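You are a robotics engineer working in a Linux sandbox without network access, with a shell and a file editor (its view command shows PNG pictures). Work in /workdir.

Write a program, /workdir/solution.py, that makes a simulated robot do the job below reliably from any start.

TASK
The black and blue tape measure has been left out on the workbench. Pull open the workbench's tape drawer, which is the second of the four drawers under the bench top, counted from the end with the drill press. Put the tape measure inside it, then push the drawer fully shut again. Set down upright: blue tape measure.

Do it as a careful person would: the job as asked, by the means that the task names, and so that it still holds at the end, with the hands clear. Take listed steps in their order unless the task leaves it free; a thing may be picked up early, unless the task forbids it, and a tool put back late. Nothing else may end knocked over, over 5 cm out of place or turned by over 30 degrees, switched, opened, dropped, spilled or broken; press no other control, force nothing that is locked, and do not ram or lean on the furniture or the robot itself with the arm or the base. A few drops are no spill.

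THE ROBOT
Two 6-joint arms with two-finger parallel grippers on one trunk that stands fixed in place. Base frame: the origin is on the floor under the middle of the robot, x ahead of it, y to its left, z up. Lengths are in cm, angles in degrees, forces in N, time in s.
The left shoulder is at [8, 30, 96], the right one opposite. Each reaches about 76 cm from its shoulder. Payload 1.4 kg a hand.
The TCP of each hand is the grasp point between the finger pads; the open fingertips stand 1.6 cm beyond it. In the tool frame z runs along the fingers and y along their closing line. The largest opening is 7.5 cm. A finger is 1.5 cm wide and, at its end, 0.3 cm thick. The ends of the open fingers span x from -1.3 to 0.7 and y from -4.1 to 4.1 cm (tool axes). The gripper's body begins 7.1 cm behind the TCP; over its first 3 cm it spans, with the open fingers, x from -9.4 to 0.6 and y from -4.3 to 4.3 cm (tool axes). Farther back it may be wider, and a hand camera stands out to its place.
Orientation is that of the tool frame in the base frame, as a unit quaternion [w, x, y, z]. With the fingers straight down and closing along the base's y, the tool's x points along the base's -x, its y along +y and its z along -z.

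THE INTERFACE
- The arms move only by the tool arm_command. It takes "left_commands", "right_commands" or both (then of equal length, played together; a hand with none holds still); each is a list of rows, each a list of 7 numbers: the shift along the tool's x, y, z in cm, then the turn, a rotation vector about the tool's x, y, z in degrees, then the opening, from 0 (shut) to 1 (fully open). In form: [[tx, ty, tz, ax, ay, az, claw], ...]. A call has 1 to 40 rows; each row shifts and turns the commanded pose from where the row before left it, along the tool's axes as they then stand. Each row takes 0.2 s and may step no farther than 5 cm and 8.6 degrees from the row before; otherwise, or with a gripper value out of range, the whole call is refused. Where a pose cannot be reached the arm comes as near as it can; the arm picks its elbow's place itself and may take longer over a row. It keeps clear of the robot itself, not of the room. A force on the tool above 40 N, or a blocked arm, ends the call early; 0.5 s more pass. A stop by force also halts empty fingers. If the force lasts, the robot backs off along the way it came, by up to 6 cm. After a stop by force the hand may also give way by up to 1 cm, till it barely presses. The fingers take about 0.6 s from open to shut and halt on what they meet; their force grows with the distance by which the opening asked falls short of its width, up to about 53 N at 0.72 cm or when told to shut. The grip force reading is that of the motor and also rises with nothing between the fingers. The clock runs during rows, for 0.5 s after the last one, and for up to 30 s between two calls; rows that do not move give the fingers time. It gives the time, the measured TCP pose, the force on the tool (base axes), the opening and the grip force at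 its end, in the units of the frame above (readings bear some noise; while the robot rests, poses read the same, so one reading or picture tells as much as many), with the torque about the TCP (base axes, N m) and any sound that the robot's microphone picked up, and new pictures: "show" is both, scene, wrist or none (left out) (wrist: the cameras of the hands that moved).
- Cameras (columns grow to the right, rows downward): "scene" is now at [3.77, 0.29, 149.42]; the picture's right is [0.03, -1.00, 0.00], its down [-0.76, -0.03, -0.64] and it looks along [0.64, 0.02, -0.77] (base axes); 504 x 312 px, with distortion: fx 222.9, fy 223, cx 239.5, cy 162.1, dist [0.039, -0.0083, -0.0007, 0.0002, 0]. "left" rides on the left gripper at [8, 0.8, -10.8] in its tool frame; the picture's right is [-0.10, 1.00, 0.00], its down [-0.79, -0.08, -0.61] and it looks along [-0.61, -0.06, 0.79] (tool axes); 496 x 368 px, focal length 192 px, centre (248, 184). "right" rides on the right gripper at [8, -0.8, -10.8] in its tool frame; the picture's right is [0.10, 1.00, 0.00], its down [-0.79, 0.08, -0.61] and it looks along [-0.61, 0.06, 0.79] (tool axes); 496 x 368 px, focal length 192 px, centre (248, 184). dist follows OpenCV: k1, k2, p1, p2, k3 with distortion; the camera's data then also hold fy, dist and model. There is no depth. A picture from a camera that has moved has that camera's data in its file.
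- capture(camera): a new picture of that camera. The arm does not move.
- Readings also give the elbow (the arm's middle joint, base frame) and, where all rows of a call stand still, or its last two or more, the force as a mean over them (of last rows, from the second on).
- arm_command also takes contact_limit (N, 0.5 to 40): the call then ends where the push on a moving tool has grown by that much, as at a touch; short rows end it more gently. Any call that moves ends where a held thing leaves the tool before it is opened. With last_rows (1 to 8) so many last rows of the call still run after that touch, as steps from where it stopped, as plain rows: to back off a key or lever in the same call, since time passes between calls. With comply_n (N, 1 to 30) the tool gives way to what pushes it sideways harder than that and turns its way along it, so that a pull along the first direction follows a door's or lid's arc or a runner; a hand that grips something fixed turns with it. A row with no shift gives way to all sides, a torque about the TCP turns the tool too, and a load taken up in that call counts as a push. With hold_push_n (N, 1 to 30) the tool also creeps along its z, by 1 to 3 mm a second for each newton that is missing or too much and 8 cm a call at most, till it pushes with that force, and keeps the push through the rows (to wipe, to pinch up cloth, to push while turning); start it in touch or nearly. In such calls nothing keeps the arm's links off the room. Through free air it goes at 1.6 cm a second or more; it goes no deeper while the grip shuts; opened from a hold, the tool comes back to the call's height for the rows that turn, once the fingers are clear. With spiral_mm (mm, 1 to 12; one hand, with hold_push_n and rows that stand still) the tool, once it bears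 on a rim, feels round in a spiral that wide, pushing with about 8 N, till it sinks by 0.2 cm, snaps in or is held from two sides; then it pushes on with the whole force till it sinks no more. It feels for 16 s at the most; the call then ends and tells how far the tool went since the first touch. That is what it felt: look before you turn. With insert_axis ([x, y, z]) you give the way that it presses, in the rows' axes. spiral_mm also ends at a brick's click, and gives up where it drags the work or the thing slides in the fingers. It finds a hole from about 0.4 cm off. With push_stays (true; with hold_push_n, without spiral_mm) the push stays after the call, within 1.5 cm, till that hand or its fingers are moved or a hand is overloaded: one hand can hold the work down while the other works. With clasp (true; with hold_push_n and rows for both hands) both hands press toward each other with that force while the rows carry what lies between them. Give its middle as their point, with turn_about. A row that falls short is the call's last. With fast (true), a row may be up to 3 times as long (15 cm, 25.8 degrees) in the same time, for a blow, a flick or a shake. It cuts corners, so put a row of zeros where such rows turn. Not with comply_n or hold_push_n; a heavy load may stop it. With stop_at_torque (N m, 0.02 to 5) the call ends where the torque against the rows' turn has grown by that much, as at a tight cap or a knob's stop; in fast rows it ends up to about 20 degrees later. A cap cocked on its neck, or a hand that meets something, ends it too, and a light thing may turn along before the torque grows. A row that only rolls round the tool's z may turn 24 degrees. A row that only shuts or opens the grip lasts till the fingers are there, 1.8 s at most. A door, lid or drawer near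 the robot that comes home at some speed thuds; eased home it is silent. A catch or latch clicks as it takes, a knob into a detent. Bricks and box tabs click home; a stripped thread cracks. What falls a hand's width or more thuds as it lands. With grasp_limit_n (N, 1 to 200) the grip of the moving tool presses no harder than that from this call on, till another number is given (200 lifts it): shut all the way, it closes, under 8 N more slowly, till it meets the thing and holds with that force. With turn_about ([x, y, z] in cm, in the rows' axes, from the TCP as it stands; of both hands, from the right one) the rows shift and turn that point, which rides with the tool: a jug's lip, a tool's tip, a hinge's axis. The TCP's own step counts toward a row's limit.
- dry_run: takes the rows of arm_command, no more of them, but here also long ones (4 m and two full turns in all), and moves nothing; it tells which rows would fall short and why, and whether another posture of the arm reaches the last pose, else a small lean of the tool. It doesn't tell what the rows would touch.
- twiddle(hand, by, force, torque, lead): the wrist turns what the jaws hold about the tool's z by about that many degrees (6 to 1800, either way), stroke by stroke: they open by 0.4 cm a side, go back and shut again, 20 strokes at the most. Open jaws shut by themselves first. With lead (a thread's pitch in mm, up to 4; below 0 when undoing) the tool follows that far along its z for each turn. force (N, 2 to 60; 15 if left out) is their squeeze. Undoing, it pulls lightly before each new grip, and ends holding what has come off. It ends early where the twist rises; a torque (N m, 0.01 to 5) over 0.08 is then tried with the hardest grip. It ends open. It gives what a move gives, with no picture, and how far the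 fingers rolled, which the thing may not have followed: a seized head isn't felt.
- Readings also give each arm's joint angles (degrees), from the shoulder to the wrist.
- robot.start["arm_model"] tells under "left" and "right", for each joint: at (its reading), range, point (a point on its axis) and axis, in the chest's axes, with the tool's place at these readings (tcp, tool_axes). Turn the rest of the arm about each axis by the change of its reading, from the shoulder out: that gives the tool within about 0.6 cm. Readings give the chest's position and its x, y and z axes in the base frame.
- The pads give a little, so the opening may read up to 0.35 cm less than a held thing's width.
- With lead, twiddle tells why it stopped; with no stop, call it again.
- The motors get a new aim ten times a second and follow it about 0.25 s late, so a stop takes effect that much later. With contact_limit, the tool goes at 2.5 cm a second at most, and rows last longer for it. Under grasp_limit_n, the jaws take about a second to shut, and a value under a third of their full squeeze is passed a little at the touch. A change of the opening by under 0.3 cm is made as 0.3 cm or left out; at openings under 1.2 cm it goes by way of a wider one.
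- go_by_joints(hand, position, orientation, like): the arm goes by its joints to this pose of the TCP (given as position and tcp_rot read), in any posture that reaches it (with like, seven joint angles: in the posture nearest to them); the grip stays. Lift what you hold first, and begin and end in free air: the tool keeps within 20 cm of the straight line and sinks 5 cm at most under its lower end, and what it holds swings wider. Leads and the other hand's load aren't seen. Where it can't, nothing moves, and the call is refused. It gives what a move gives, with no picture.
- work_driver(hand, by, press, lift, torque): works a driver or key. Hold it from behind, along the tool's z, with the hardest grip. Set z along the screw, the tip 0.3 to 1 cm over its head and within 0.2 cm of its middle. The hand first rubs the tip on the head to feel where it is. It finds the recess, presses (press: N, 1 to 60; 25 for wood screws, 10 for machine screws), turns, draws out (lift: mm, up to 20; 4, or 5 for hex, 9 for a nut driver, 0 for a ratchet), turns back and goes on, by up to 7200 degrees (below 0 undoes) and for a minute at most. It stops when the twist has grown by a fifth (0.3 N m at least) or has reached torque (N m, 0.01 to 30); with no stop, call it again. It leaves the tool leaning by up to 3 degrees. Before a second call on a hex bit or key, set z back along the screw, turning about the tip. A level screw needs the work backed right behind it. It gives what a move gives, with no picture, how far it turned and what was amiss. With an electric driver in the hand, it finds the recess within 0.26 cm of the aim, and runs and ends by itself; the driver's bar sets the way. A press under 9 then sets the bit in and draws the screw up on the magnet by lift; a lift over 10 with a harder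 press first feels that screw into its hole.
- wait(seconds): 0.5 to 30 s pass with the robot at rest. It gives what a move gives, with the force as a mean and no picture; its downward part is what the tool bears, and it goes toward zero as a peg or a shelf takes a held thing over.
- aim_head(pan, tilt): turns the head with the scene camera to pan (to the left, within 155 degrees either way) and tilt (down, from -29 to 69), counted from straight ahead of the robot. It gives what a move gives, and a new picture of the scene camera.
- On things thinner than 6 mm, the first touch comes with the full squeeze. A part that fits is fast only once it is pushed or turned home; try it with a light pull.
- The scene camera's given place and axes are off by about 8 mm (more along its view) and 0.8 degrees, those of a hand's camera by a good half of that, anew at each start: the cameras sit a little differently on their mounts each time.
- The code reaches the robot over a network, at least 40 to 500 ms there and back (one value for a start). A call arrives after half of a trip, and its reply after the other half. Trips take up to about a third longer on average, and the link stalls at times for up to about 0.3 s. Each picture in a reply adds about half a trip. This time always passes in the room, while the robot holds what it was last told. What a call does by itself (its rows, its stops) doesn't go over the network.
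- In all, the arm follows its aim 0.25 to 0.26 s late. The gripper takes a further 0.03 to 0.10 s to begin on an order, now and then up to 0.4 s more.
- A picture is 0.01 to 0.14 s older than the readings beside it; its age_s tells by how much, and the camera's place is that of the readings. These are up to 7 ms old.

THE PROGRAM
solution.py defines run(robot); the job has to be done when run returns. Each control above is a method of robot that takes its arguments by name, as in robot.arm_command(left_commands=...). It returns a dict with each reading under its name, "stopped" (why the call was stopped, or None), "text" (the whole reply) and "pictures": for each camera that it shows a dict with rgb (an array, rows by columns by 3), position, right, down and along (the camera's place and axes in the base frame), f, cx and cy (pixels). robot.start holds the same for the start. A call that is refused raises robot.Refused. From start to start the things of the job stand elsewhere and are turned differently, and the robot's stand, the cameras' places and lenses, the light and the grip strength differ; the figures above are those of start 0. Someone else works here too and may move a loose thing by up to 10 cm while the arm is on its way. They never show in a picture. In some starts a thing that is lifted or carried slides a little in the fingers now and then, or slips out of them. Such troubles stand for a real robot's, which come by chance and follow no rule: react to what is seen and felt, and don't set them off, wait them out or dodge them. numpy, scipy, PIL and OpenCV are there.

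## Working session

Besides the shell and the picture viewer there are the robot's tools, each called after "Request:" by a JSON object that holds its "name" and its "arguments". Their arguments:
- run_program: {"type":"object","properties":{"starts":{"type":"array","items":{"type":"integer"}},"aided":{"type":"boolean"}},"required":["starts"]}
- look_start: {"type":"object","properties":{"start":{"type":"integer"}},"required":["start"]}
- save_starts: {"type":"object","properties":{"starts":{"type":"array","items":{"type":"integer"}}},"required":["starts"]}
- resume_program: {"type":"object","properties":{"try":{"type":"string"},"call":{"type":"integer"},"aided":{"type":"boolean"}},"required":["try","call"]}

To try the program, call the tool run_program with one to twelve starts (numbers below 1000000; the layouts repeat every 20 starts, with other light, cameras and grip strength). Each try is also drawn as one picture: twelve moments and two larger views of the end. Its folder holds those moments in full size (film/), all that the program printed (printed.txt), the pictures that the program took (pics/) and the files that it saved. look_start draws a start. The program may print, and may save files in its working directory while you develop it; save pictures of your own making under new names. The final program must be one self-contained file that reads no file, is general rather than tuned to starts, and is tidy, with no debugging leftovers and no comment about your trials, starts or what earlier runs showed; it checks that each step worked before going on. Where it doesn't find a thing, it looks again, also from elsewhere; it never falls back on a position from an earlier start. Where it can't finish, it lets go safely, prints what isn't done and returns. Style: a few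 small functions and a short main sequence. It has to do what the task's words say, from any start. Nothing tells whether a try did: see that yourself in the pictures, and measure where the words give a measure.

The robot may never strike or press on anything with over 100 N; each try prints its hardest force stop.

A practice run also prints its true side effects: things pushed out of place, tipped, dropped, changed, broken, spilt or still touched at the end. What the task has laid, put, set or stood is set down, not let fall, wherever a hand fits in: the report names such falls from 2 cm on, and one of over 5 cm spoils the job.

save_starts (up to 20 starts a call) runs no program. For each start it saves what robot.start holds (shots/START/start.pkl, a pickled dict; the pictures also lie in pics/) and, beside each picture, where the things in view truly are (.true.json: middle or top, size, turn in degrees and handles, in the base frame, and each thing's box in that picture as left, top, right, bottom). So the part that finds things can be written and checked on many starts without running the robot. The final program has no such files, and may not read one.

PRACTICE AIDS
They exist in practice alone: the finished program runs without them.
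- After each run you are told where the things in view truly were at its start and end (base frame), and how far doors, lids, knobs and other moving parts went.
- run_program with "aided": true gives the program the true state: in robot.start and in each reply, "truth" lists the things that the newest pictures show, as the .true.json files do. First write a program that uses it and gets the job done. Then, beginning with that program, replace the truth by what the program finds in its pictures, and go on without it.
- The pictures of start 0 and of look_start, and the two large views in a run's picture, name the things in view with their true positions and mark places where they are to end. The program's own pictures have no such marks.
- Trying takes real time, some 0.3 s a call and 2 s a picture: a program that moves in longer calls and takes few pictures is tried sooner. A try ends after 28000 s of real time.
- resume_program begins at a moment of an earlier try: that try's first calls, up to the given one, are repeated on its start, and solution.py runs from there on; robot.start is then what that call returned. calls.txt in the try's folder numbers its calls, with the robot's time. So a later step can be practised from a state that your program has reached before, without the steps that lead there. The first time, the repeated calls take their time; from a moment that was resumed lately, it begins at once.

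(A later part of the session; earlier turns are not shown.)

Request:
{"name": "run_program", "arguments": {"starts": [200,201,202,203,204,205,206,207,208,209,210,211]}}

```text
start 200: the program ran to its end; ended at 144 s after 78 calls; force stops 0; side effects: none; picture: runs/035_start200/film.png
truly, at the start (base frame, cm): tape drawer middle [71.9, -23.5, 77.7], slid to 0.0 (shut 0.0, open 33.0); tape measure middle [51.4, -29.0, 93.3], turned -180.0 degrees; pine block middle [41.4, -37.1, 91.9], turned -135.0 degrees; pine block middle [46.3, -42.1, 91.9], turned -135.0 degrees; pine block middle [51.3, -47.0, 91.9], turned -135.0 degrees; rag drawer middle [38.3, -57.0, 77.7], slid to 0.0 (shut 0.0, open 33.0)
truly, at the end (base frame, cm): tape drawer middle [71.9, -23.5, 77.7], slid to 0.0 (shut 0.0, open 33.0); chuck guard middle [36.1, -61.5, 117.5], turned to 100.0 degrees (shut 0.0, open 100.0); pine block middle [41.4, -37.1, 91.9], turned -135.0 degrees; pine block middle [46.3, -42.1, 91.9], turned -135.0 degrees; pine block middle [51.3, -47.0, 91.9], turned -135.0 degrees; drill chuck middle [39.2, -73.2, 116.1], turned to 0.0 degrees (shut 0.0, open 360.0); drill quill middle [39.2, -73.2, 120.9], slid to -0.0 (shut 0.0, open 5.5); rag drawer middle [38.3, -57.0, 77.7], slid to 0.0 (shut 0.0, open 33.0)
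truly, parts that move: tape drawer slides from 0 (shut) to 330 (open) mm: 0 at the start, 0 to 271.6 on the way, 0 at the end; rag drawer slides from 0 (shut) to 330 (open) mm: 0 at the start, 0 to 0 on the way, 0 at the end; chuck guard turns from 0 (shut) to 100 (open) degrees: 100 at the start, 100 to 100 on the way, 100 at the end; drill chuck turns from 0 (shut) to 360 (open) degrees: 0 at the start, 0 to 0 on the way, 0 at the end; drill switch turns from 0 (shut) to 50 (open) degrees: -0 at the start, -0 to -0 on the way, -0 at the end; drill quill slides from 0 (shut) to 55 (open) mm: -0 at the start, -0 to -0 on the way, -0 at the end; drill speed dial turns from 0 (shut) to 120 (open) degrees: -0 at the start, -0 to -0 on the way, -0 at the end; ultrasonic bath timer knob turns from 0 (shut) to 270 (open) degrees: 0 at the start, 0 to 0 on the way, 0 at the end
Done: the tape measure stands in the shut drawer.

start 201: the program ran to its end; ended at 163 s after 75 calls; force stops 0; side effects: none; picture: runs/035_start201/film.png
truly, at the start (base frame, cm): tape drawer middle [75.4, -27.0, 77.7], slid to 0.0 (shut 0.0, open 33.0); tape measure middle [55.5, -26.6, 93.3], turned -154.0 degrees; pine block middle [44.9, -40.7, 91.9], turned -135.0 degrees; pine block middle [49.9, -45.6, 91.9], turned -135.0 degrees; pine block middle [54.8, -50.6, 91.9], turned -135.0 degrees; rag drawer middle [41.8, -60.6, 77.7], slid to 0.0 (shut 0.0, open 33.0)
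truly, at the end (base frame, cm): tape drawer middle [75.4, -27.0, 77.7], slid to -0.0 (shut 0.0, open 33.0); chuck guard middle [39.6, -65.1, 117.5], turned to 100.0 degrees (shut 0.0, open 100.0); pine block middle [44.9, -40.7, 91.9], turned -135.0 degrees; pine block middle [49.9, -45.6, 91.9], turned -135.0 degrees; pine block middle [54.8, -50.6, 91.9], turned -135.0 degrees; drill switch middle [38.3, -72.3, 128.4], turned to -0.0 degrees (shut 0.0, open 50.0); drill chuck middle [42.8, -76.7, 116.1], turned to 0.0 degrees (shut 0.0, open 360.0); drill quill middle [42.8, -76.7, 120.9], slid to -0.0 (shut 0.0, open 5.5); rag drawer middle [41.8, -60.6, 77.7], slid to 0.0 (shut 0.0, open 33.0); drill speed dial middle [51.7, -76.3, 129.0], turned to -0.0 degrees (shut 0.0, open 120.0)
truly, parts that move: tape drawer slides from 0 (shut) to 330 (open) mm: 0 at the start, 0 to 272.8 on the way, -0 at the end; rag drawer slides from 0 (shut) to 330 (open) mm: 0 at the start, 0 to 0 on the way, 0 at the end; chuck guard turns from 0 (shut) to 100 (open) degrees: 100 at the start, 100 to 100 on the way, 100 at the end; drill chuck turns from 0 (shut) to 360 (open) degrees: 0 at the start, 0 to 0 on the way, 0 at the end; drill switch turns from 0 (shut) to 50 (open) degrees: -0 at the start, -0 to -0 on the way, -0 at the end; drill quill slides from 0 (shut) to 55 (open) mm: -0 at the start, -0 to -0 on the way, -0 at the end; drill speed dial turns from 0 (shut) to 120 (open) degrees: -0 at the start, -0 to -0 on the way, -0 at the end; ultrasonic bath timer knob turns from 0 (shut) to 270 (open) degrees: 0 at the start, 0 to 0 on the way, 0 at the end
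Done: the tape measure stands in the shut drawer.

start 202: the program ran to its end; ended at 153 s after 78 calls; force stops 0; side effects: none; picture: runs/035_start202/film.png
truly, at the start (base frame, cm): tape drawer middle [75.4, -27.0, 77.7], slid to 0.0 (shut 0.0, open 33.0); tape measure middle [49.9, -30.3, 93.3], turned 23.0 degrees; pine block middle [44.9, -40.7, 91.9], turned -135.0 degrees; pine block middle [49.9, -45.6, 91.9], turned -135.0 degrees; pine block middle [54.8, -50.6, 91.9], turned -135.0 degrees; rag drawer middle [41.8, -60.6, 77.7], slid to 0.0 (shut 0.0, open 33.0)
truly, at the end (base frame, cm): tape drawer middle [75.4, -27.0, 77.7], slid to 0.01 (shut 0.0, open 33.0); pine block middle [44.9, -40.7, 91.9], turned -135.0 degrees; chuck guard middle [39.6, -65.1, 117.5], turned to 100.0 degrees (shut 0.0, open 100.0); pine block middle [49.9, -45.6, 91.9], turned -135.0 degrees; pine block middle [54.8, -50.6, 91.9], turned -135.0 degrees; rag drawer middle [41.8, -60.6, 77.7], slid to 0.0 (shut 0.0, open 33.0); drill chuck middle [42.8, -76.7, 116.1], turned to 0.0 degrees (shut 0.0, open 360.0); drill quill middle [42.8, -76.7, 120.9], slid to -0.0 (shut 0.0, open 5.5)
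truly, parts that move: tape drawer slides from 0 (shut) to 330 (open) mm: 0 at the start, 0 to 269.8 on the way, 0.1 at the end; rag drawer slides from 0 (shut) to 330 (open) mm: 0 at the start, 0 to 0 on the way, 0 at the end; chuck guard turns from 0 (shut) to 100 (open) degrees: 100 at the start, 100 to 100 on the way, 100 at the end; drill chuck turns from 0 (shut) to 360 (open) degrees: 0 at the start, 0 to 0 on the way, 0 at the end; drill switch turns from 0 (shut) to 50 (open) degrees: -0 at the start, -0 to -0 on the way, -0 at the end; drill quill slides from 0 (shut) to 55 (open) mm: -0 at the start, -0 to -0 on the way, -0 at the end; ultrasonic bath timer knob turns from 0 (shut) to 270 (open) degrees: 0 at the start, 0 to 0 on the way, 0 at the end; ultrasonic bath power button slides from 0 (shut) to 2 (open) mm: -0 at the start, -0 to -0 on the way, -0 at the end
Done: the tape measure stands in the shut drawer.

start 203: the program ran to its end; ended at 154 s after 73 calls; force stops 0; side effects: none; picture: runs/035_start203/film.png
truly, at the start (base frame, cm): tape drawer middle [68.4, -27.0, 77.7], slid to 0.0 (shut 0.0, open 33.0); tape measure middle [52.7, -26.5, 93.3], turned 176.0 degrees; pine block middle [37.8, -40.7, 91.9], turned -135.0 degrees; pine block middle [42.8, -45.6, 91.9], turned -135.0 degrees; pine block middle [47.7, -50.6, 91.9], turned -135.0 degrees; rag drawer middle [34.8, -60.6, 77.7], slid to 0.0 (shut 0.0, open 33.0)
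truly, at the end (base frame, cm): tape drawer middle [68.4, -27.0, 77.7], slid to 0.0 (shut 0.0, open 33.0); pine block middle [37.8, -40.7, 91.9], turned -135.0 degrees; chuck guard middle [32.6, -65.1, 117.5], turned to 100.0 degrees (shut 0.0, open 100.0); pine block middle [42.8, -45.6, 91.9], turned -135.0 degrees; pine block middle [47.7, -50.6, 91.9], turned -135.0 degrees; drill quill middle [35.7, -76.7, 120.9], slid to -0.0 (shut 0.0, open 5.5); rag drawer middle [34.8, -60.6, 77.7], slid to 0.0 (shut 0.0, open 33.0); drill speed dial middle [44.6, -76.3, 129.0], turned to -0.0 degrees (shut 0.0, open 120.0)
truly, parts that move: tape drawer slides from 0 (shut) to 330 (open) mm: 0 at the start, 0 to 260.8 on the way, 0 at the end; rag drawer slides from 0 (shut) to 330 (open) mm: 0 at the start, 0 to 0 on the way, 0 at the end; chuck guard turns from 0 (shut) to 100 (open) degrees: 100 at the start, 100 to 100 on the way, 100 at the end; drill chuck turns from 0 (shut) to 360 (open) degrees: 0 at the start, 0 to 0 on the way, 0 at the end; drill switch turns from 0 (shut) to 50 (open) degrees: -0 at the start, -0 to -0 on the way, -0 at the end; drill quill slides from 0 (shut) to 55 (open) mm: -0 at the start, -0 to -0 on the way, -0 at the end; drill speed dial turns from 0 (shut) to 120 (open) degrees: -0 at the start, -0 to -0 on the way, -0 at the end; ultrasonic bath timer knob turns from 0 (shut) to 270 (open) degrees: 0 at the start, 0 to 0 on the way, 0 at the end
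Done: the tape measure stands in the shut drawer.

start 204: the program ran to its end; ended at 151 s after 85 calls; force stops 0; side effects: none; picture: runs/035_start204/film.png
truly, at the start (base frame, cm): tape drawer middle [77.4, 4.3, 77.7], slid to 0.0 (shut 0.0, open 33.0); tape measure middle [64.4, -7.9, 93.3], turned -138.0 degrees; pine block middle [65.5, -27.0, 91.9], turned -90.0 degrees; sanding block middle [63.1, 43.0, 91.5], turned -180.0 degrees; pine block middle [72.5, -27.0, 91.9], turned -90.0 degrees; pine block middle [79.5, -27.0, 91.9], turned -90.0 degrees; rag drawer middle [77.4, -43.2, 77.7], slid to 0.0 (shut 0.0, open 33.0); rechargeable battery middle [65.5, 62.0, 90.7], turned -180.0 degrees
truly, at the end (base frame, cm): tape drawer middle [77.4, 4.3, 77.7], slid to -0.0 (shut 0.0, open 33.0); sanding block middle [63.1, 43.0, 91.5], turned -180.0 degrees
truly, parts that move: tape drawer slides from 0 (shut) to 330 (open) mm: 0 at the start, 0 to 268.5 on the way, -0 at the end; rag drawer slides from 0 (shut) to 330 (open) mm: 0 at the start, 0 to 0 on the way, 0 at the end; ultrasonic bath timer knob turns from 0 (shut) to 270 (open) degrees: 0 at the start, 0 to 0 on the way, 0 at the end; ultrasonic bath power button slides from 0 (shut) to 2 (open) mm: -0 at the start, -0 to -0 on the way, -0 at the end; chuck guard turns from 0 (shut) to 100 (open) degrees: 100 at the start, 100 to 100 on the way, 100 at the end
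Done: the tape measure stands in the shut drawer.

start 205: the program ran to its end; ended at 138 s after 75 calls; force stops 0; side effects: none; picture: runs/035_start205/film.png
truly, at the start (base frame, cm): tape drawer middle [75.4, -27.0, 77.7], slid to 0.0 (shut 0.0, open 33.0); tape measure middle [52.4, -30.9, 93.3], turned 26.0 degrees; pine block middle [44.9, -40.7, 91.9], turned -135.0 degrees; pine block middle [49.9, -45.6, 91.9], turned -135.0 degrees; pine block middle [54.8, -50.6, 91.9], turned -135.0 degrees; rag drawer middle [41.8, -60.6, 77.7], slid to 0.0 (shut 0.0, open 33.0)
truly, at the end (base frame, cm): tape drawer middle [75.4, -27.0, 77.7], slid to 0.0 (shut 0.0, open 33.0); chuck guard middle [39.6, -65.1, 117.5], turned to 100.0 degrees (shut 0.0, open 100.0); pine block middle [44.9, -40.7, 91.9], turned -135.0 degrees; pine block middle [49.9, -45.6, 91.9], turned -135.0 degrees; pine block middle [54.8, -50.6, 91.9], turned -135.0 degrees; drill chuck middle [42.8, -76.7, 116.1], turned to 0.0 degrees (shut 0.0, open 360.0); drill quill middle [42.8, -76.7, 120.9], slid to -0.0 (shut 0.0, open 5.5); rag drawer middle [41.8, -60.6, 77.7], slid to 0.0 (shut 0.0, open 33.0)
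truly, parts that move: tape drawer slides from 0 (shut) to 330 (open) mm: 0 at the start, 0 to 265.2 on the way, 0 at the end; rag drawer slides from 0 (shut) to 330 (open) mm: 0 at the start, 0 to 0 on the way, 0 at the end; chuck guard turns from 0 (shut) to 100 (open) degrees: 100 at the start, 100 to 100 on the way, 100 at the end; drill quill slides from 0 (shut) to 55 (open) mm: -0 at the start, -0 to -0 on the way, -0 at the end; drill switch turns from 0 (shut) to 50 (open) degrees: -0 at the start, -0 to -0 on the way, -0 at the end; drill chuck turns from 0 (shut) to 360 (open) degrees: 0 at the start, 0 to 0 on the way, 0 at the end; ultrasonic bath timer knob turns from 0 (shut) to 270 (open) degrees: 0 at the start, 0 to 0 on the way, 0 at the end; ultrasonic bath power button slides from 0 (shut) to 2 (open) mm: -0 at the start, -0 to -0 on the way, -0 at the end
Done: the tape measure stands in the shut drawer.

start 206: the program ran to its end; ended at 155 s after 78 calls; force stops 0; side effects: none; picture: runs/035_start206/film.png
truly, at the start (base frame, cm): tape drawer middle [75.4, -19.9, 77.7], slid to 0.0 (shut 0.0, open 33.0); tape measure middle [51.0, -20.2, 93.3], turned -54.0 degrees; pine block middle [44.9, -33.6, 91.9], turned -135.0 degrees; pine block middle [49.9, -38.5, 91.9], turned -135.0 degrees; pine block middle [54.8, -43.5, 91.9], turned -135.0 degrees; rag drawer middle [41.8, -53.5, 77.7], slid to 0.0 (shut 0.0, open 33.0); chuck guard middle [39.6, -58.0, 117.5], turned to 100.0 degrees (shut 0.0, open 100.0)
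truly, at the end (base frame, cm): tape drawer middle [75.4, -19.9, 77.7], slid to 0.0 (shut 0.0, open 33.0); chuck guard middle [39.6, -58.0, 117.5], turned to 100.0 degrees (shut 0.0, open 100.0); pine block middle [44.9, -33.6, 91.9], turned -135.0 degrees; pine block middle [49.9, -38.5, 91.9], turned -135.0 degrees; pine block middle [54.8, -43.5, 91.9], turned -135.0 degrees; drill chuck middle [42.8, -69.7, 116.1], turned to 0.0 degrees (shut 0.0, open 360.0); drill quill middle [42.8, -69.7, 120.9], slid to -0.0 (shut 0.0, open 5.5); rag drawer middle [41.8, -53.5, 77.7], slid to 0.0 (shut 0.0, open 33.0)
truly, parts that move: tape drawer slides from 0 (shut) to 330 (open) mm: 0 at the start, 0 to 261.5 on the way, 0 at the end; rag drawer slides from 0 (shut) to 330 (open) mm: 0 at the start, 0 to 0 on the way, 0 at the end; chuck guard turns from 0 (shut) to 100 (open) degrees: 100 at the start, 100 to 100 on the way, 100 at the end; drill chuck turns from 0 (shut) to 360 (open) degrees: 0 at the start, 0 to 0 on the way, 0 at the end; drill quill slides from 0 (shut) to 55 (open) mm: -0 at the start, -0 to -0 on the way, -0 at the end; drill switch turns from 0 (shut) to 50 (open) degrees: -0 at the start, -0 to -0 on the way, -0 at the end; drill speed dial turns from 0 (shut) to 120 (open) degrees: 0 at the start, 0 to 0 on the way, 0 at the end; ultrasonic bath timer knob turns from 0 (shut) to 270 (open) degrees: 0 at the start, 0 to 0 on the way, 0 at the end
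Done: the tape measure stands in the shut drawer.

start 207: the program ran to its end; ended at 143 s after 76 calls; force stops 0; side effects: none; picture: runs/035_start207/film.png
truly, at the start (base frame, cm): tape drawer middle [71.9, -23.5, 77.7], slid to 0.0 (shut 0.0, open 33.0); tape measure middle [54.9, -22.9, 93.3], turned -12.0 degrees; pine block middle [41.4, -37.1, 91.9], turned -135.0 degrees; pine block middle [46.3, -42.1, 91.9], turned -135.0 degrees; pine block middle [51.3, -47.0, 91.9], turned -135.0 degrees; rag drawer middle [38.3, -57.0, 77.7], slid to 0.0 (shut 0.0, open 33.0)
truly, at the end (base frame, cm): tape drawer middle [71.9, -23.5, 77.7], slid to -0.0 (shut 0.0, open 33.0); pine block middle [41.4, -37.1, 91.9], turned -135.0 degrees; pine block middle [46.3, -42.1, 91.9], turned -135.0 degrees; pine block middle [51.3, -47.0, 91.9], turned -135.0 degrees; rag drawer middle [38.3, -57.0, 77.7], slid to 0.0 (shut 0.0, open 33.0); drill quill middle [39.2, -73.2, 120.9], slid to -0.0 (shut 0.0, open 5.5)
truly, parts that move: tape drawer slides from 0 (shut) to 330 (open) mm: 0 at the start, 0 to 259.3 on the way, -0 at the end; rag drawer slides from 0 (shut) to 330 (open) mm: 0 at the start, 0 to 0 on the way, 0 at the end; chuck guard turns from 0 (shut) to 100 (open) degrees: 100 at the start, 100 to 100 on the way, 100 at the end; drill chuck turns from 0 (shut) to 360 (open) degrees: 0 at the start, 0 to 0 on the way, 0 at the end; drill quill slides from 0 (shut) to 55 (open) mm: -0 at the start, -0 to -0 on the way, -0 at the end; drill switch turns from 0 (shut) to 50 (open) degrees: -0 at the start, -0 to -0 on the way, -0 at the end; drill speed dial turns from 0 (shut) to 120 (open) degrees: -0 at the start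, -0 to -0 on the way, -0 at the end; ultrasonic bath timer knob turns from 0 (shut) to 270 (open) degrees: 0 at the start, 0 to 0 on the way, 0 at the end
Done: the tape measure stands in the shut drawer.

start 208: the program ran to its end; ended at 145 s after 74 calls; force stops 0; side effects: none; picture: runs/035_start208/film.png
truly, at the start (base frame, cm): tape drawer middle [71.9, -23.5, 77.7], slid to 0.0 (shut 0.0, open 33.0); tape measure middle [50.4, -27.4, 93.3], turned 136.0 degrees; pine block middle [41.4, -37.1, 91.9], turned -135.0 degrees; pine block middle [46.3, -42.1, 91.9], turned -135.0 degrees; pine block middle [51.3, -47.0, 91.9], turned -135.0 degrees; rag drawer middle [38.3, -57.0, 77.7], slid to 0.0 (shut 0.0, open 33.0)
truly, at the end (base frame, cm): tape drawer middle [71.9, -23.5, 77.7], slid to -0.0 (shut 0.0, open 33.0); chuck guard middle [36.1, -61.5, 117.5], turned to 100.0 degrees (shut 0.0, open 100.0); pine block middle [41.4, -37.1, 91.9], turned -135.0 degrees; pine block middle [46.3, -42.1, 91.9], turned -135.0 degrees; pine block middle [51.3, -47.0, 91.9], turned -135.0 degrees; drill quill middle [39.2, -73.2, 120.9], slid to -0.0 (shut 0.0, open 5.5); rag drawer middle [38.3, -57.0, 77.7], slid to 0.0 (shut 0.0, open 33.0)
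truly, parts that move: tape drawer slides from 0 (shut) to 330 (open) mm: 0 at the start, 0 to 264.7 on the way, -0 at the end; rag drawer slides from 0 (shut) to 330 (open) mm: 0 at the start, 0 to 0 on the way, 0 at the end; chuck guard turns from 0 (shut) to 100 (open) degrees: 100 at the start, 100 to 100 on the way, 100 at the end; drill chuck turns from 0 (shut) to 360 (open) degrees: 0 at the start, 0 to 0 on the way, 0 at the end; drill quill slides from 0 (shut) to 55 (open) mm: -0 at the start, -0 to -0 on the way, -0 at the end; drill switch turns from 0 (shut) to 50 (open) degrees: -0 at the start, -0 to -0 on the way, -0 at the end; drill speed dial turns from 0 (shut) to 120 (open) degrees: 0 at the start, 0 to 0 on the way, 0 at the end; ultrasonic bath timer knob turns from 0 (shut) to 270 (open) degrees: 0 at the start, 0 to 0 on the way, 0 at the end
Done: the tape measure stands in the shut drawer.

start 209: the program ran to its end; ended at 140 s after 79 calls; force stops 0; side effects: none; picture: runs/035_start209/film.png
truly, at the start (base frame, cm): tape drawer middle [71.9, -23.5, 77.7], slid to 0.0 (shut 0.0, open 33.0); tape measure middle [56.3, -21.2, 93.3], turned -52.0 degrees; pine block middle [41.4, -37.1, 91.9], turned -135.0 degrees; pine block middle [46.3, -42.1, 91.9], turned -135.0 degrees; pine block middle [51.3, -47.0, 91.9], turned -135.0 degrees; rag drawer middle [38.3, -57.0, 77.7], slid to 0.0 (shut 0.0, open 33.0)
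truly, at the end (base frame, cm): tape drawer middle [71.9, -23.5, 77.7], slid to -0.0 (shut 0.0, open 33.0); chuck guard middle [36.1, -61.5, 117.5], turned to 100.0 degrees (shut 0.0, open 100.0); pine block middle [41.4, -37.1, 91.9], turned -135.0 degrees; pine block middle [46.3, -42.1, 91.9], turned -135.0 degrees; pine block middle [51.3, -47.0, 91.9], turned -135.0 degrees; drill chuck middle [39.2, -73.2, 116.1], turned to 0.0 degrees (shut 0.0, open 360.0); drill quill middle [39.2, -73.2, 120.9], slid to -0.0 (shut 0.0, open 5.5); rag drawer middle [38.3, -57.0, 77.7], slid to 0.0 (shut 0.0, open 33.0)
truly, parts that move: tape drawer slides from 0 (shut) to 330 (open) mm: 0 at the start, 0 to 263.5 on the way, -0 at the end; rag drawer slides from 0 (shut) to 330 (open) mm: 0 at the start, 0 to 0 on the way, 0 at the end; chuck guard turns from 0 (shut) to 100 (open) degrees: 100 at the start, 100 to 100 on the way, 100 at the end; drill chuck turns from 0 (shut) to 360 (open) degrees: 0 at the start, 0 to 0 on the way, 0 at the end; drill quill slides from 0 (shut) to 55 (open) mm: -0 at the start, -0 to -0 on the way, -0 at the end; drill switch turns from 0 (shut) to 50 (open) degrees: -0 at the start, -0 to -0 on the way, -0 at the end; ultrasonic bath timer knob turns from 0 (shut) to 270 (open) degrees: 0 at the start, 0 to 0 on the way, 0 at the end; ultrasonic bath power button slides from 0 (shut) to 2 (open) mm: -0 at the start, -0 to -0 on the way, -0 at the end
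Done: the tape measure stands in the shut drawer.

start 210: the program ran to its end; ended at 175 s after 78 calls; force stops 0; side effects: none; picture: runs/035_start210/film.png
truly, at the start (base frame, cm): tape drawer middle [71.9, -23.5, 77.7], slid to 0.0 (shut 0.0, open 33.0); tape measure middle [52.7, -25.5, 93.3], turned -71.0 degrees; pine block middle [41.4, -37.1, 91.9], turned -135.0 degrees; pine block middle [46.3, -42.1, 91.9], turned -135.0 degrees; pine block middle [51.3, -47.0, 91.9], turned -135.0 degrees; rag drawer middle [38.3, -57.0, 77.7], slid to 0.0 (shut 0.0, open 33.0)
truly, at the end (base frame, cm): tape drawer middle [71.9, -23.5, 77.7], slid to -0.0 (shut 0.0, open 33.0); chuck guard middle [36.1, -61.5, 117.5], turned to 100.0 degrees (shut 0.0, open 100.0); pine block middle [41.4, -37.1, 91.9], turned -135.0 degrees; pine block middle [46.3, -42.1, 91.9], turned -135.0 degrees; pine block middle [51.3, -47.0, 91.9], turned -135.0 degrees; drill chuck middle [39.2, -73.2, 116.1], turned to 0.0 degrees (shut 0.0, open 360.0); drill quill middle [39.2, -73.2, 120.9], slid to -0.0 (shut 0.0, open 5.5); rag drawer middle [38.3, -57.0, 77.7], slid to 0.0 (shut 0.0, open 33.0)
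truly, parts that move: tape drawer slides from 0 (shut) to 330 (open) mm: 0 at the start, 0 to 260.4 on the way, -0 at the end; rag drawer slides from 0 (shut) to 330 (open) mm: 0 at the start, 0 to 0 on the way, 0 at the end; chuck guard turns from 0 (shut) to 100 (open) degrees: 100 at the start, 100 to 100 on the way, 100 at the end; drill chuck turns from 0 (shut) to 360 (open) degrees: 0 at the start, 0 to 0 on the way, 0 at the end; drill quill slides from 0 (shut) to 55 (open) mm: -0 at the start, -0 to -0 on the way, -0 at the end; drill speed dial turns from 0 (shut) to 120 (open) degrees: -0 at the start, -0 to -0 on the way, -0 at the end; drill switch turns from 0 (shut) to 50 (open) degrees: -0 at the start, -0 to -0 on the way, -0 at the end; ultrasonic bath timer knob turns from 0 (shut) to 270 (open) degrees: 0 at the start, 0 to 0 on the way, 0 at the end
Done: the tape measure stands in the shut drawer.

start 211: the program ran to its end; ended at 146 s after 75 calls; force stops 0; side effects: none; picture: runs/035_start211/film.png
truly, at the start (base frame, cm): tape drawer middle [75.4, -19.9, 77.7], slid to 0.0 (shut 0.0, open 33.0); tape measure middle [53.5, -24.3, 93.3], turned -59.0 degrees; pine block middle [44.9, -33.6, 91.9], turned -135.0 degrees; pine block middle [49.9, -38.5, 91.9], turned -135.0 degrees; pine block middle [54.8, -43.5, 91.9], turned -135.0 degrees; rag drawer middle [41.8, -53.5, 77.7], slid to 0.0 (shut 0.0, open 33.0)
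truly, at the end (base frame, cm): tape drawer middle [75.4, -19.9, 77.7], slid to 0.0 (shut 0.0, open 33.0); chuck guard middle [39.6, -58.0, 117.5], turned to 100.0 degrees (shut 0.0, open 100.0); pine block middle [44.9, -33.6, 91.9], turned -135.0 degrees; pine block middle [49.9, -38.5, 91.9], turned -135.0 degrees; pine block middle [54.8, -43.5, 91.9], turned -135.0 degrees; rag drawer middle [41.8, -53.5, 77.7], slid to 0.0 (shut 0.0, open 33.0)
truly, parts that move: tape drawer slides from 0 (shut) to 330 (open) mm: 0 at the start, 0 to 264.8 on the way, 0 at the end; rag drawer slides from 0 (shut) to 330 (open) mm: 0 at the start, 0 to 0 on the way, 0 at the end; chuck guard turns from 0 (shut) to 100 (open) degrees: 100 at the start, 100 to 100 on the way, 100 at the end; drill chuck turns from 0 (shut) to 360 (open) degrees: 0 at the start, 0 to 0 on the way, 0 at the end; drill quill slides from 0 (shut) to 55 (open) mm: -0 at the start, -0 to -0 on the way, -0 at the end; drill speed dial turns from 0 (shut) to 120 (open) degrees: -0 at the start, -0 to -0 on the way, -0 at the end; drill switch turns from 0 (shut) to 50 (open) degrees: -0 at the start, -0 to -0 on the way, -0 at the end; drill feed handle turns from 0 (shut) to 100 (open) degrees: -0 at the start, -0 to -0 on the way, -0 at the end
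Done: the tape measure stands in the shut drawer.
```

```bash
cd /workdir && ls runs/035_start200 runs/035_start200/pics runs/035_start200/film | head -70
```

```text
runs/035_start200:
calls.txt
film
film.png
pics
printed.txt
solution.py

runs/035_start200/film:
00_0s.png
01_10s.png
02_14s.png
03_30s.png
04_43s.png
05_56s.png
06_68s.png
07_85s.png
08_100s.png
09_114s.png
10_129s.png
11_144s.png

runs/035_start200/pics:
000_left.json
000_left.png
000_right.json
000_right.png
000_scene.json
000_scene.png
002_left.json
002_left.png
005_right.json
005_right.png
006_scene.json
006_scene.png
007_scene.json
007_scene.png
008_scene.json
008_scene.png
009_scene.json
009_scene.png
013_left.json
013_left.png
015_left.json
015_left.png
032_left.json
032_left.png
035_scene.json
035_scene.png
038_right.json
038_right.png
041_right.json
041_right.png
043_right.json
043_right.png
072_scene.json
072_scene.png
076_left.json
076_left.png
097_left.json
097_left.png
```

Request:
{"name": "run_program", "arguments": {"starts": [212,213,214,215,216,217,218,219,224,233,252,275]}}

```text
start 212: the program ran to its end; ended at 139 s after 74 calls; force stops 0; side effects: none; picture: runs/036_start212/film.png
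truly, at the start (base frame, cm): tape drawer middle [75.4, -19.9, 77.7], slid to 0.0 (shut 0.0, open 33.0); tape measure middle [52.7, -28.2, 93.3], turned 142.0 degrees; pine block middle [44.9, -33.6, 91.9], turned -135.0 degrees; pine block middle [49.9, -38.5, 91.9], turned -135.0 degrees; pine block middle [54.8, -43.5, 91.9], turned -135.0 degrees; rag drawer middle [41.8, -53.5, 77.7], slid to 0.0 (shut 0.0, open 33.0)
truly, at the end (base frame, cm): tape drawer middle [75.4, -19.9, 77.7], slid to -0.0 (shut 0.0, open 33.0); chuck guard middle [39.6, -58.0, 117.5], turned to 100.0 degrees (shut 0.0, open 100.0); pine block middle [44.9, -33.6, 91.9], turned -135.0 degrees; pine block middle [49.9, -38.5, 91.9], turned -135.0 degrees; drill chuck middle [42.8, -69.7, 116.1], turned to 0.0 degrees (shut 0.0, open 360.0); pine block middle [54.8, -43.5, 91.9], turned -135.0 degrees; rag drawer middle [41.8, -53.5, 77.7], slid to 0.0 (shut 0.0, open 33.0)
truly, parts that move: tape drawer slides from 0 (shut) to 330 (open) mm: 0 at the start, 0 to 264.1 on the way, -0 at the end; rag drawer slides from 0 (shut) to 330 (open) mm: 0 at the start, 0 to 0 on the way, 0 at the end; chuck guard turns from 0 (shut) to 100 (open) degrees: 100 at the start, 100 to 100 on the way, 100 at the end; drill switch turns from 0 (shut) to 50 (open) degrees: -0 at the start, -0 to -0 on the way, -0 at the end; drill speed dial turns from 0 (shut) to 120 (open) degrees: 0 at the start, 0 to 0 on the way, 0 at the end; drill feed handle turns from 0 (shut) to 100 (open) degrees: -0 at the start, -0 to -0 on the way, -0 at the end; drill chuck turns from 0 (shut) to 360 (open) degrees: 0 at the start, 0 to 0 on the way, 0 at the end; ultrasonic bath timer knob turns from 0 (shut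) to 270 (open) degrees: 0 at the start, 0 to 0 on the way, 0 at the end
Done: the tape measure stands in the shut drawer.

start 213: the program ran to its end; ended at 149 s after 78 calls; force stops 0; side effects: none; picture: runs/036_start213/film.png
truly, at the start (base frame, cm): tape drawer middle [73.0, 29.5, 77.7], slid to 0.0 (shut 0.0, open 33.0); tape measure middle [69.0, 12.6, 93.3], turned 124.0 degrees; sanding block middle [41.7, 46.7, 91.5], turned -135.0 degrees; wrench drawer middle [39.4, 63.1, 77.7], slid to 0.0 (shut 0.0, open 33.0)
truly, at the end (base frame, cm): tape drawer middle [73.0, 29.5, 77.7], slid to -0.0 (shut 0.0, open 33.0); tape measure middle [82.0, 18.7, 78.7], turned 133.0 degrees; sanding block middle [41.7, 46.7, 91.5], turned -135.0 degrees; rechargeable battery middle [23.7, 61.9, 90.7], turned -135.0 degrees; rechargeable battery middle [19.4, 66.1, 90.7], turned -135.0 degrees; wrench drawer middle [39.4, 63.1, 77.7], slid to 0.0 (shut 0.0, open 33.0); battery charger middle [30.4, 79.9, 93.2], turned -45.0 degrees
truly, parts that move: tape drawer slides from 0 (shut) to 330 (open) mm: 0 at the start, 0 to 263.8 on the way, -0 at the end; wrench drawer slides from 0 (shut) to 330 (open) mm: 0 at the start, 0 to 0 on the way, 0 at the end; charger switch turns from 0 (shut) to 50 (open) degrees: -0 at the start, -0 to -0 on the way, -0 at the end; ultrasonic bath timer knob turns from 0 (shut) to 270 (open) degrees: 0 at the start, 0 to 0 on the way, 0 at the end; ultrasonic bath power button slides from 0 (shut) to 2 (open) mm: -0 at the start, -0 to -0 on the way, -0 at the end; rag drawer slides from 0 (shut) to 330 (open) mm: 0 at the start, 0 to 0 on the way, 0 at the end
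Done: the tape measure stands in the shut drawer.

start 214: the program ran to its end; ended at 145 s after 76 calls; force stops 0; side effects: none; picture: runs/036_start214/film.png
truly, at the start (base frame, cm): tape drawer middle [71.9, -23.5, 77.7], slid to 0.0 (shut 0.0, open 33.0); tape measure middle [57.3, -14.2, 93.3], turned 0.0 degrees; pine block middle [41.4, -37.1, 91.9], turned -135.0 degrees; pine block middle [46.3, -42.1, 91.9], turned -135.0 degrees; pine block middle [51.3, -47.0, 91.9], turned -135.0 degrees; rag drawer middle [38.3, -57.0, 77.7], slid to 0.0 (shut 0.0, open 33.0)
truly, at the end (base frame, cm): tape drawer middle [71.9, -23.5, 77.7], slid to -0.0 (shut 0.0, open 33.0); chuck guard middle [36.1, -61.5, 117.5], turned to 100.0 degrees (shut 0.0, open 100.0); pine block middle [41.4, -37.1, 91.9], turned -135.0 degrees; pine block middle [46.3, -42.1, 91.9], turned -135.0 degrees; pine block middle [51.3, -47.0, 91.9], turned -135.0 degrees; rag drawer middle [38.3, -57.0, 77.7], slid to 0.0 (shut 0.0, open 33.0)
truly, parts that move: tape drawer slides from 0 (shut) to 330 (open) mm: 0 at the start, 0 to 269 on the way, -0 at the end; rag drawer slides from 0 (shut) to 330 (open) mm: 0 at the start, 0 to 0 on the way, 0 at the end; chuck guard turns from 0 (shut) to 100 (open) degrees: 100 at the start, 100 to 100 on the way, 100 at the end; drill chuck turns from 0 (shut) to 360 (open) degrees: 0 at the start, 0 to 0 on the way, 0 at the end; drill switch turns from 0 (shut) to 50 (open) degrees: -0 at the start, -0 to -0 on the way, -0 at the end; drill quill slides from 0 (shut) to 55 (open) mm: -0 at the start, -0 to -0 on the way, -0 at the end; drill speed dial turns from 0 (shut) to 120 (open) degrees: 0 at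 the start, 0 to 0 on the way, 0 at the end; ultrasonic bath timer knob turns from 0 (shut) to 270 (open) degrees: 0 at the start, 0 to 0 on the way, 0 at the end
Done: the tape measure stands in the shut drawer.

start 215: the program ran to its end; ended at 164 s after 74 calls; force stops 0; side effects: none; picture: runs/036_start215/film.png
truly, at the start (base frame, cm): tape drawer middle [75.4, -19.9, 77.7], slid to 0.0 (shut 0.0, open 33.0); tape measure middle [58.7, -19.1, 93.3], turned -45.0 degrees; pine block middle [44.9, -33.6, 91.9], turned -135.0 degrees; pine block middle [49.9, -38.5, 91.9], turned -135.0 degrees; pine block middle [54.8, -43.5, 91.9], turned -135.0 degrees; rag drawer middle [41.8, -53.5, 77.7], slid to 0.0 (shut 0.0, open 33.0)
truly, at the end (base frame, cm): tape drawer middle [75.4, -19.9, 77.7], slid to 0.02 (shut 0.0, open 33.0); pine block middle [44.9, -33.6, 91.9], turned -135.0 degrees; pine block middle [49.9, -38.5, 91.9], turned -135.0 degrees; pine block middle [54.8, -43.5, 91.9], turned -135.0 degrees; drill quill middle [42.8, -69.7, 120.9], slid to -0.0 (shut 0.0, open 5.5); rag drawer middle [41.8, -53.5, 77.7], slid to 0.0 (shut 0.0, open 33.0)
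truly, parts that move: tape drawer slides from 0 (shut) to 330 (open) mm: 0 at the start, 0 to 267.5 on the way, 0.2 at the end; rag drawer slides from 0 (shut) to 330 (open) mm: 0 at the start, 0 to 0 on the way, 0 at the end; drill quill slides from 0 (shut) to 55 (open) mm: -0 at the start, -0 to -0 on the way, -0 at the end; chuck guard turns from 0 (shut) to 100 (open) degrees: 100 at the start, 100 to 100 on the way, 100 at the end; drill switch turns from 0 (shut) to 50 (open) degrees: -0 at the start, -0 to -0 on the way, -0 at the end; ultrasonic bath timer knob turns from 0 (shut) to 270 (open) degrees: 0 at the start, 0 to 0 on the way, 0 at the end; drill speed dial turns from 0 (shut) to 120 (open) degrees: -0 at the start, -0 to -0 on the way, -0 at the end
Done: the tape measure stands in the shut drawer.

start 216: the program ran to its end; ended at 145 s after 79 calls; force stops 0; side effects: none; picture: runs/036_start216/film.png
truly, at the start (base frame, cm): tape drawer middle [71.9, -23.5, 77.7], slid to 0.0 (shut 0.0, open 33.0); tape measure middle [59.8, -19.9, 93.3], turned 50.0 degrees; pine block middle [41.4, -37.1, 91.9], turned -135.0 degrees; pine block middle [46.3, -42.1, 91.9], turned -135.0 degrees; pine block middle [51.3, -47.0, 91.9], turned -135.0 degrees; rag drawer middle [38.3, -57.0, 77.7], slid to 0.0 (shut 0.0, open 33.0)
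truly, at the end (base frame, cm): tape drawer middle [71.9, -23.5, 77.7], slid to -0.0 (shut 0.0, open 33.0); chuck guard middle [36.1, -61.5, 117.5], turned to 100.0 degrees (shut 0.0, open 100.0); pine block middle [41.4, -37.1, 91.9], turned -135.0 degrees; pine block middle [46.3, -42.1, 91.9], turned -135.0 degrees; pine block middle [51.3, -47.0, 91.9], turned -135.0 degrees; drill quill middle [39.2, -73.2, 120.9], slid to -0.0 (shut 0.0, open 5.5); rag drawer middle [38.3, -57.0, 77.7], slid to 0.0 (shut 0.0, open 33.0)
truly, parts that move: tape drawer slides from 0 (shut) to 330 (open) mm: 0 at the start, 0 to 264.6 on the way, -0 at the end; rag drawer slides from 0 (shut) to 330 (open) mm: 0 at the start, 0 to 0 on the way, 0 at the end; chuck guard turns from 0 (shut) to 100 (open) degrees: 100 at the start, 100 to 100 on the way, 100 at the end; drill chuck turns from 0 (shut) to 360 (open) degrees: 0 at the start, 0 to 0 on the way, 0 at the end; drill quill slides from 0 (shut) to 55 (open) mm: -0 at the start, -0 to -0 on the way, -0 at the end; drill switch turns from 0 (shut) to 50 (open) degrees: -0 at the start, -0 to -0 on the way, -0 at the end; drill speed dial turns from 0 (shut) to 120 (open) degrees: 0 at the start, 0 to 0 on the way, 0 at the end; ultrasonic bath timer knob turns from 0 (shut) to 270 (open) degrees: 0 at the start, 0 to 0 on the way, 0 at the end
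Done: the tape measure stands in the shut drawer.

start 217: the program ran to its end; ended at 145 s after 79 calls; force stops 0; side effects: none; picture: runs/036_start217/film.png
truly, at the start (base frame, cm): tape drawer middle [68.4, -27.0, 77.7], slid to 0.0 (shut 0.0, open 33.0); tape measure middle [49.8, -21.3, 93.3], turned -129.0 degrees; pine block middle [37.8, -40.7, 91.9], turned -135.0 degrees; pine block middle [42.8, -45.6, 91.9], turned -135.0 degrees; pine block middle [47.7, -50.6, 91.9], turned -135.0 degrees; rag drawer middle [34.8, -60.6, 77.7], slid to 0.0 (shut 0.0, open 33.0)
truly, at the end (base frame, cm): tape drawer middle [68.4, -27.0, 77.7], slid to 0.0 (shut 0.0, open 33.0); pine block middle [37.8, -40.7, 91.9], turned -135.0 degrees; chuck guard middle [32.6, -65.1, 117.5], turned to 100.0 degrees (shut 0.0, open 100.0); pine block middle [42.8, -45.6, 91.9], turned -135.0 degrees; pine block middle [47.7, -50.6, 91.9], turned -135.0 degrees; drill chuck middle [35.7, -76.7, 116.1], turned to 0.0 degrees (shut 0.0, open 360.0); rag drawer middle [34.8, -60.6, 77.7], slid to 0.0 (shut 0.0, open 33.0); drill quill middle [35.7, -76.7, 120.9], slid to -0.0 (shut 0.0, open 5.5)
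truly, parts that move: tape drawer slides from 0 (shut) to 330 (open) mm: 0 at the start, 0 to 263.9 on the way, 0 at the end; rag drawer slides from 0 (shut) to 330 (open) mm: 0 at the start, 0 to 0 on the way, 0 at the end; chuck guard turns from 0 (shut) to 100 (open) degrees: 100 at the start, 100 to 100 on the way, 100 at the end; drill chuck turns from 0 (shut) to 360 (open) degrees: 0 at the start, 0 to 0 on the way, 0 at the end; drill quill slides from 0 (shut) to 55 (open) mm: -0 at the start, -0 to -0 on the way, -0 at the end; drill switch turns from 0 (shut) to 50 (open) degrees: -0 at the start, -0 to -0 on the way, -0 at the end; drill speed dial turns from 0 (shut) to 120 (open) degrees: -0 at the start, -0 to -0 on the way, -0 at the end; ultrasonic bath timer knob turns from 0 (shut) to 270 (open) degrees: 0 at the start, 0 to 0 on the way, 0 at the end
Done: the tape measure stands in the shut drawer.

start 218: the program ran to its end; ended at 147 s after 79 calls; force stops 0; side effects: none; picture: runs/036_start218/film.png
truly, at the start (base frame, cm): tape drawer middle [71.9, -30.5, 77.7], slid to 0.0 (shut 0.0, open 33.0); tape measure middle [51.5, -31.8, 93.3], turned -48.0 degrees; pine block middle [41.4, -44.2, 91.9], turned -135.0 degrees; pine block middle [46.3, -49.1, 91.9], turned -135.0 degrees; pine block middle [51.3, -54.1, 91.9], turned -135.0 degrees; rag drawer middle [38.3, -64.1, 77.7], slid to 0.0 (shut 0.0, open 33.0)
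truly, at the end (base frame, cm): tape drawer middle [71.9, -30.5, 77.7], slid to -0.0 (shut 0.0, open 33.0); pine block middle [41.4, -44.2, 91.9], turned -135.0 degrees; pine block middle [46.3, -49.1, 91.9], turned -135.0 degrees; chuck guard middle [36.1, -68.6, 117.5], turned to 100.0 degrees (shut 0.0, open 100.0); pine block middle [51.3, -54.1, 91.9], turned -135.0 degrees; rag drawer middle [38.3, -64.1, 77.7], slid to 0.0 (shut 0.0, open 33.0); drill chuck middle [39.2, -80.3, 116.1], turned to 0.0 degrees (shut 0.0, open 360.0); drill quill middle [39.2, -80.3, 120.9], slid to -0.0 (shut 0.0, open 5.5)
truly, parts that move: tape drawer slides from 0 (shut) to 330 (open) mm: 0 at the start, 0 to 266 on the way, -0 at the end; rag drawer slides from 0 (shut) to 330 (open) mm: 0 at the start, 0 to 0 on the way, 0 at the end; chuck guard turns from 0 (shut) to 100 (open) degrees: 100 at the start, 100 to 100 on the way, 100 at the end; drill switch turns from 0 (shut) to 50 (open) degrees: -0 at the start, -0 to -0 on the way, -0 at the end; drill chuck turns from 0 (shut) to 360 (open) degrees: 0 at the start, 0 to 0 on the way, 0 at the end; drill quill slides from 0 (shut) to 55 (open) mm: -0 at the start, -0 to -0 on the way, -0 at the end; ultrasonic bath timer knob turns from 0 (shut) to 270 (open) degrees: 0 at the start, 0 to 0 on the way, 0 at the end; ultrasonic bath power button slides from 0 (shut) to 2 (open) mm: -0 at the start, -0 to -0 on the way, -0 at the end
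Done: the tape measure stands in the shut drawer.

start 219: the program ran to its end; ended at 136 s after 75 calls; force stops 0; side effects: none; picture: runs/036_start219/film.png
truly, at the start (base frame, cm): tape drawer middle [75.4, -19.9, 77.7], slid to 0.0 (shut 0.0, open 33.0); tape measure middle [50.2, -22.2, 93.3], turned -55.0 degrees; pine block middle [44.9, -33.6, 91.9], turned -135.0 degrees; pine block middle [49.9, -38.5, 91.9], turned -135.0 degrees; pine block middle [54.8, -43.5, 91.9], turned -135.0 degrees; rag drawer middle [41.8, -53.5, 77.7], slid to 0.0 (shut 0.0, open 33.0)
truly, at the end (base frame, cm): tape drawer middle [75.4, -19.9, 77.7], slid to 0.03 (shut 0.0, open 33.0); chuck guard middle [39.6, -58.0, 117.5], turned to 100.0 degrees (shut 0.0, open 100.0); pine block middle [44.9, -33.6, 91.9], turned -135.0 degrees; pine block middle [49.9, -38.5, 91.9], turned -135.0 degrees; pine block middle [54.8, -43.5, 91.9], turned -135.0 degrees; rag drawer middle [41.8, -53.5, 77.7], slid to 0.0 (shut 0.0, open 33.0)
truly, parts that move: tape drawer slides from 0 (shut) to 330 (open) mm: 0 at the start, 0 to 266.8 on the way, 0.3 at the end; rag drawer slides from 0 (shut) to 330 (open) mm: 0 at the start, 0 to 0 on the way, 0 at the end; chuck guard turns from 0 (shut) to 100 (open) degrees: 100 at the start, 100 to 100 on the way, 100 at the end; drill switch turns from 0 (shut) to 50 (open) degrees: -0 at the start, -0 to -0 on the way, -0 at the end; drill speed dial turns from 0 (shut) to 120 (open) degrees: 0 at the start, 0 to 0 on the way, 0 at the end; drill feed handle turns from 0 (shut) to 100 (open) degrees: -0 at the start, -0 to -0 on the way, -0 at the end; ultrasonic bath timer knob turns from 0 (shut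) to 270 (open) degrees: 0 at the start, 0 to 0 on the way, 0 at the end; drill chuck turns from 0 (shut) to 360 (open) degrees: 0 at the start, 0 to 0 on the way, 0 at the end
Done: the tape measure stands in the shut drawer.

start 224: the program ran to its end; ended at 150 s after 84 calls; force stops 0; side effects: none; picture: runs/036_start224/film.png
truly, at the start (base frame, cm): tape drawer middle [77.4, 4.3, 77.7], slid to 0.0 (shut 0.0, open 33.0); tape measure middle [64.4, -7.9, 93.3], turned -138.0 degrees; pine block middle [65.5, -27.0, 91.9], turned -90.0 degrees; sanding block middle [63.1, 43.0, 91.5], turned -180.0 degrees; pine block middle [72.5, -27.0, 91.9], turned -90.0 degrees; pine block middle [79.5, -27.0, 91.9], turned -90.0 degrees; rag drawer middle [77.4, -43.2, 77.7], slid to 0.0 (shut 0.0, open 33.0); rechargeable battery middle [65.5, 62.0, 90.7], turned -180.0 degrees
truly, at the end (base frame, cm): tape drawer middle [77.4, 4.3, 77.7], slid to -0.0 (shut 0.0, open 33.0); sanding block middle [63.1, 43.0, 91.5], turned -180.0 degrees
truly, parts that move: tape drawer slides from 0 (shut) to 330 (open) mm: 0 at the start, 0 to 270.1 on the way, -0 at the end; rag drawer slides from 0 (shut) to 330 (open) mm: 0 at the start, 0 to 0 on the way, 0 at the end; ultrasonic bath timer knob turns from 0 (shut) to 270 (open) degrees: 0 at the start, 0 to 0 on the way, 0 at the end; ultrasonic bath power button slides from 0 (shut) to 2 (open) mm: -0 at the start, -0 to -0 on the way, -0 at the end; chuck guard turns from 0 (shut) to 100 (open) degrees: 100 at the start, 100 to 100 on the way, 100 at the end
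Done: the tape measure stands in the shut drawer.

start 233: the program ran to its end; ended at 164 s after 79 calls; force stops 0; side effects: none; picture: runs/036_start233/film.png
truly, at the start (base frame, cm): tape drawer middle [73.0, 29.5, 77.7], slid to 0.0 (shut 0.0, open 33.0); tape measure middle [69.0, 12.6, 93.3], turned 124.0 degrees; sanding block middle [41.7, 46.7, 91.5], turned -135.0 degrees; wrench drawer middle [39.4, 63.1, 77.7], slid to 0.0 (shut 0.0, open 33.0)
truly, at the end (base frame, cm): tape drawer middle [73.0, 29.5, 77.7], slid to -0.0 (shut 0.0, open 33.0); tape measure middle [79.2, 15.3, 78.7], turned 103.0 degrees; sanding block middle [41.7, 46.7, 91.5], turned -135.0 degrees; rechargeable battery middle [19.4, 66.1, 90.7], turned -135.0 degrees; wrench drawer middle [39.4, 63.1, 77.7], slid to 0.0 (shut 0.0, open 33.0); battery charger middle [30.4, 79.9, 93.2], turned -45.0 degrees
truly, parts that move: tape drawer slides from 0 (shut) to 330 (open) mm: 0 at the start, 0 to 262.4 on the way, -0 at the end; wrench drawer slides from 0 (shut) to 330 (open) mm: 0 at the start, 0 to 0 on the way, 0 at the end; charger switch turns from 0 (shut) to 50 (open) degrees: -0 at the start, -0 to -0 on the way, -0 at the end; ultrasonic bath timer knob turns from 0 (shut) to 270 (open) degrees: 0 at the start, 0 to 0 on the way, 0 at the end; ultrasonic bath power button slides from 0 (shut) to 2 (open) mm: -0 at the start, -0 to -0 on the way, -0 at the end; rag drawer slides from 0 (shut) to 330 (open) mm: 0 at the start, 0 to 0 on the way, 0 at the end
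Done: the tape measure stands in the shut drawer.

start 252: the program ran to its end; ended at 162 s after 77 calls; force stops 0; side effects: none; picture: runs/036_start252/film.png
truly, at the start (base frame, cm): tape drawer middle [75.4, -19.9, 77.7], slid to 0.0 (shut 0.0, open 33.0); tape measure middle [52.7, -28.2, 93.3], turned 142.0 degrees; pine block middle [44.9, -33.6, 91.9], turned -135.0 degrees; pine block middle [49.9, -38.5, 91.9], turned -135.0 degrees; pine block middle [54.8, -43.5, 91.9], turned -135.0 degrees; rag drawer middle [41.8, -53.5, 77.7], slid to 0.0 (shut 0.0, open 33.0)
truly, at the end (base frame, cm): tape drawer middle [75.4, -19.9, 77.7], slid to 0.0 (shut 0.0, open 33.0); chuck guard middle [39.6, -58.0, 117.5], turned to 100.0 degrees (shut 0.0, open 100.0); pine block middle [44.9, -33.6, 91.9], turned -135.0 degrees; pine block middle [49.9, -38.5, 91.9], turned -135.0 degrees; pine block middle [54.8, -43.5, 91.9], turned -135.0 degrees; rag drawer middle [41.8, -53.5, 77.7], slid to 0.0 (shut 0.0, open 33.0)
truly, parts that move: tape drawer slides from 0 (shut) to 330 (open) mm: 0 at the start, 0 to 260 on the way, 0 at the end; rag drawer slides from 0 (shut) to 330 (open) mm: 0 at the start, 0 to 0 on the way, 0 at the end; chuck guard turns from 0 (shut) to 100 (open) degrees: 100 at the start, 100 to 100 on the way, 100 at the end; drill chuck turns from 0 (shut) to 360 (open) degrees: 0 at the start, 0 to 0 on the way, 0 at the end; drill switch turns from 0 (shut) to 50 (open) degrees: -0 at the start, -0 to -0 on the way, -0 at the end; drill quill slides from 0 (shut) to 55 (open) mm: -0 at the start, -0 to -0 on the way, -0 at the end; drill speed dial turns from 0 (shut) to 120 (open) degrees: -0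 at the start, -0 to -0 on the way, -0 at the end; drill feed handle turns from 0 (shut) to 100 (open) degrees: -0 at the start, -0 to -0 on the way, -0 at the end
Done: the tape measure stands in the shut drawer.

start 275: the program ran to its end; ended at 156 s after 78 calls; force stops 0; side effects: none; picture: runs/036_start275/film.png
truly, at the start (base frame, cm): tape drawer middle [75.4, -19.9, 77.7], slid to 0.0 (shut 0.0, open 33.0); tape measure middle [58.7, -19.1, 93.3], turned -45.0 degrees; pine block middle [44.9, -33.6, 91.9], turned -135.0 degrees; pine block middle [49.9, -38.5, 91.9], turned -135.0 degrees; pine block middle [54.8, -43.5, 91.9], turned -135.0 degrees; rag drawer middle [41.8, -53.5, 77.7], slid to 0.0 (shut 0.0, open 33.0)
truly, at the end (base frame, cm): tape drawer middle [75.4, -19.9, 77.7], slid to 0.0 (shut 0.0, open 33.0); chuck guard middle [39.6, -58.0, 117.5], turned to 100.0 degrees (shut 0.0, open 100.0); pine block middle [44.9, -33.6, 91.9], turned -135.0 degrees; pine block middle [49.9, -38.5, 91.9], turned -135.0 degrees; pine block middle [54.8, -43.5, 91.9], turned -135.0 degrees; drill quill middle [42.8, -69.7, 120.9], slid to -0.0 (shut 0.0, open 5.5); rag drawer middle [41.8, -53.5, 77.7], slid to 0.0 (shut 0.0, open 33.0)
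truly, parts that move: tape drawer slides from 0 (shut) to 330 (open) mm: 0 at the start, 0 to 261.4 on the way, 0 at the end; rag drawer slides from 0 (shut) to 330 (open) mm: 0 at the start, 0 to 0 on the way, 0 at the end; drill quill slides from 0 (shut) to 55 (open) mm: -0 at the start, -0 to -0 on the way, -0 at the end; chuck guard turns from 0 (shut) to 100 (open) degrees: 100 at the start, 100 to 100 on the way, 100 at the end; drill switch turns from 0 (shut) to 50 (open) degrees: -0 at the start, -0 to -0 on the way, -0 at the end; drill speed dial turns from 0 (shut) to 120 (open) degrees: -0 at the start, -0 to -0 on the way, -0 at the end; drill feed handle turns from 0 (shut) to 100 (open) degrees: -0 at the start, -0 to -0 on the way, -0 at the end; ultrasonic bath timer knob turns from 0 (shut) to 270 (open) degrees: 0 at the start, 0 to 0 on the way, 0 at the end
Done: the tape measure stands in the shut drawer.
```

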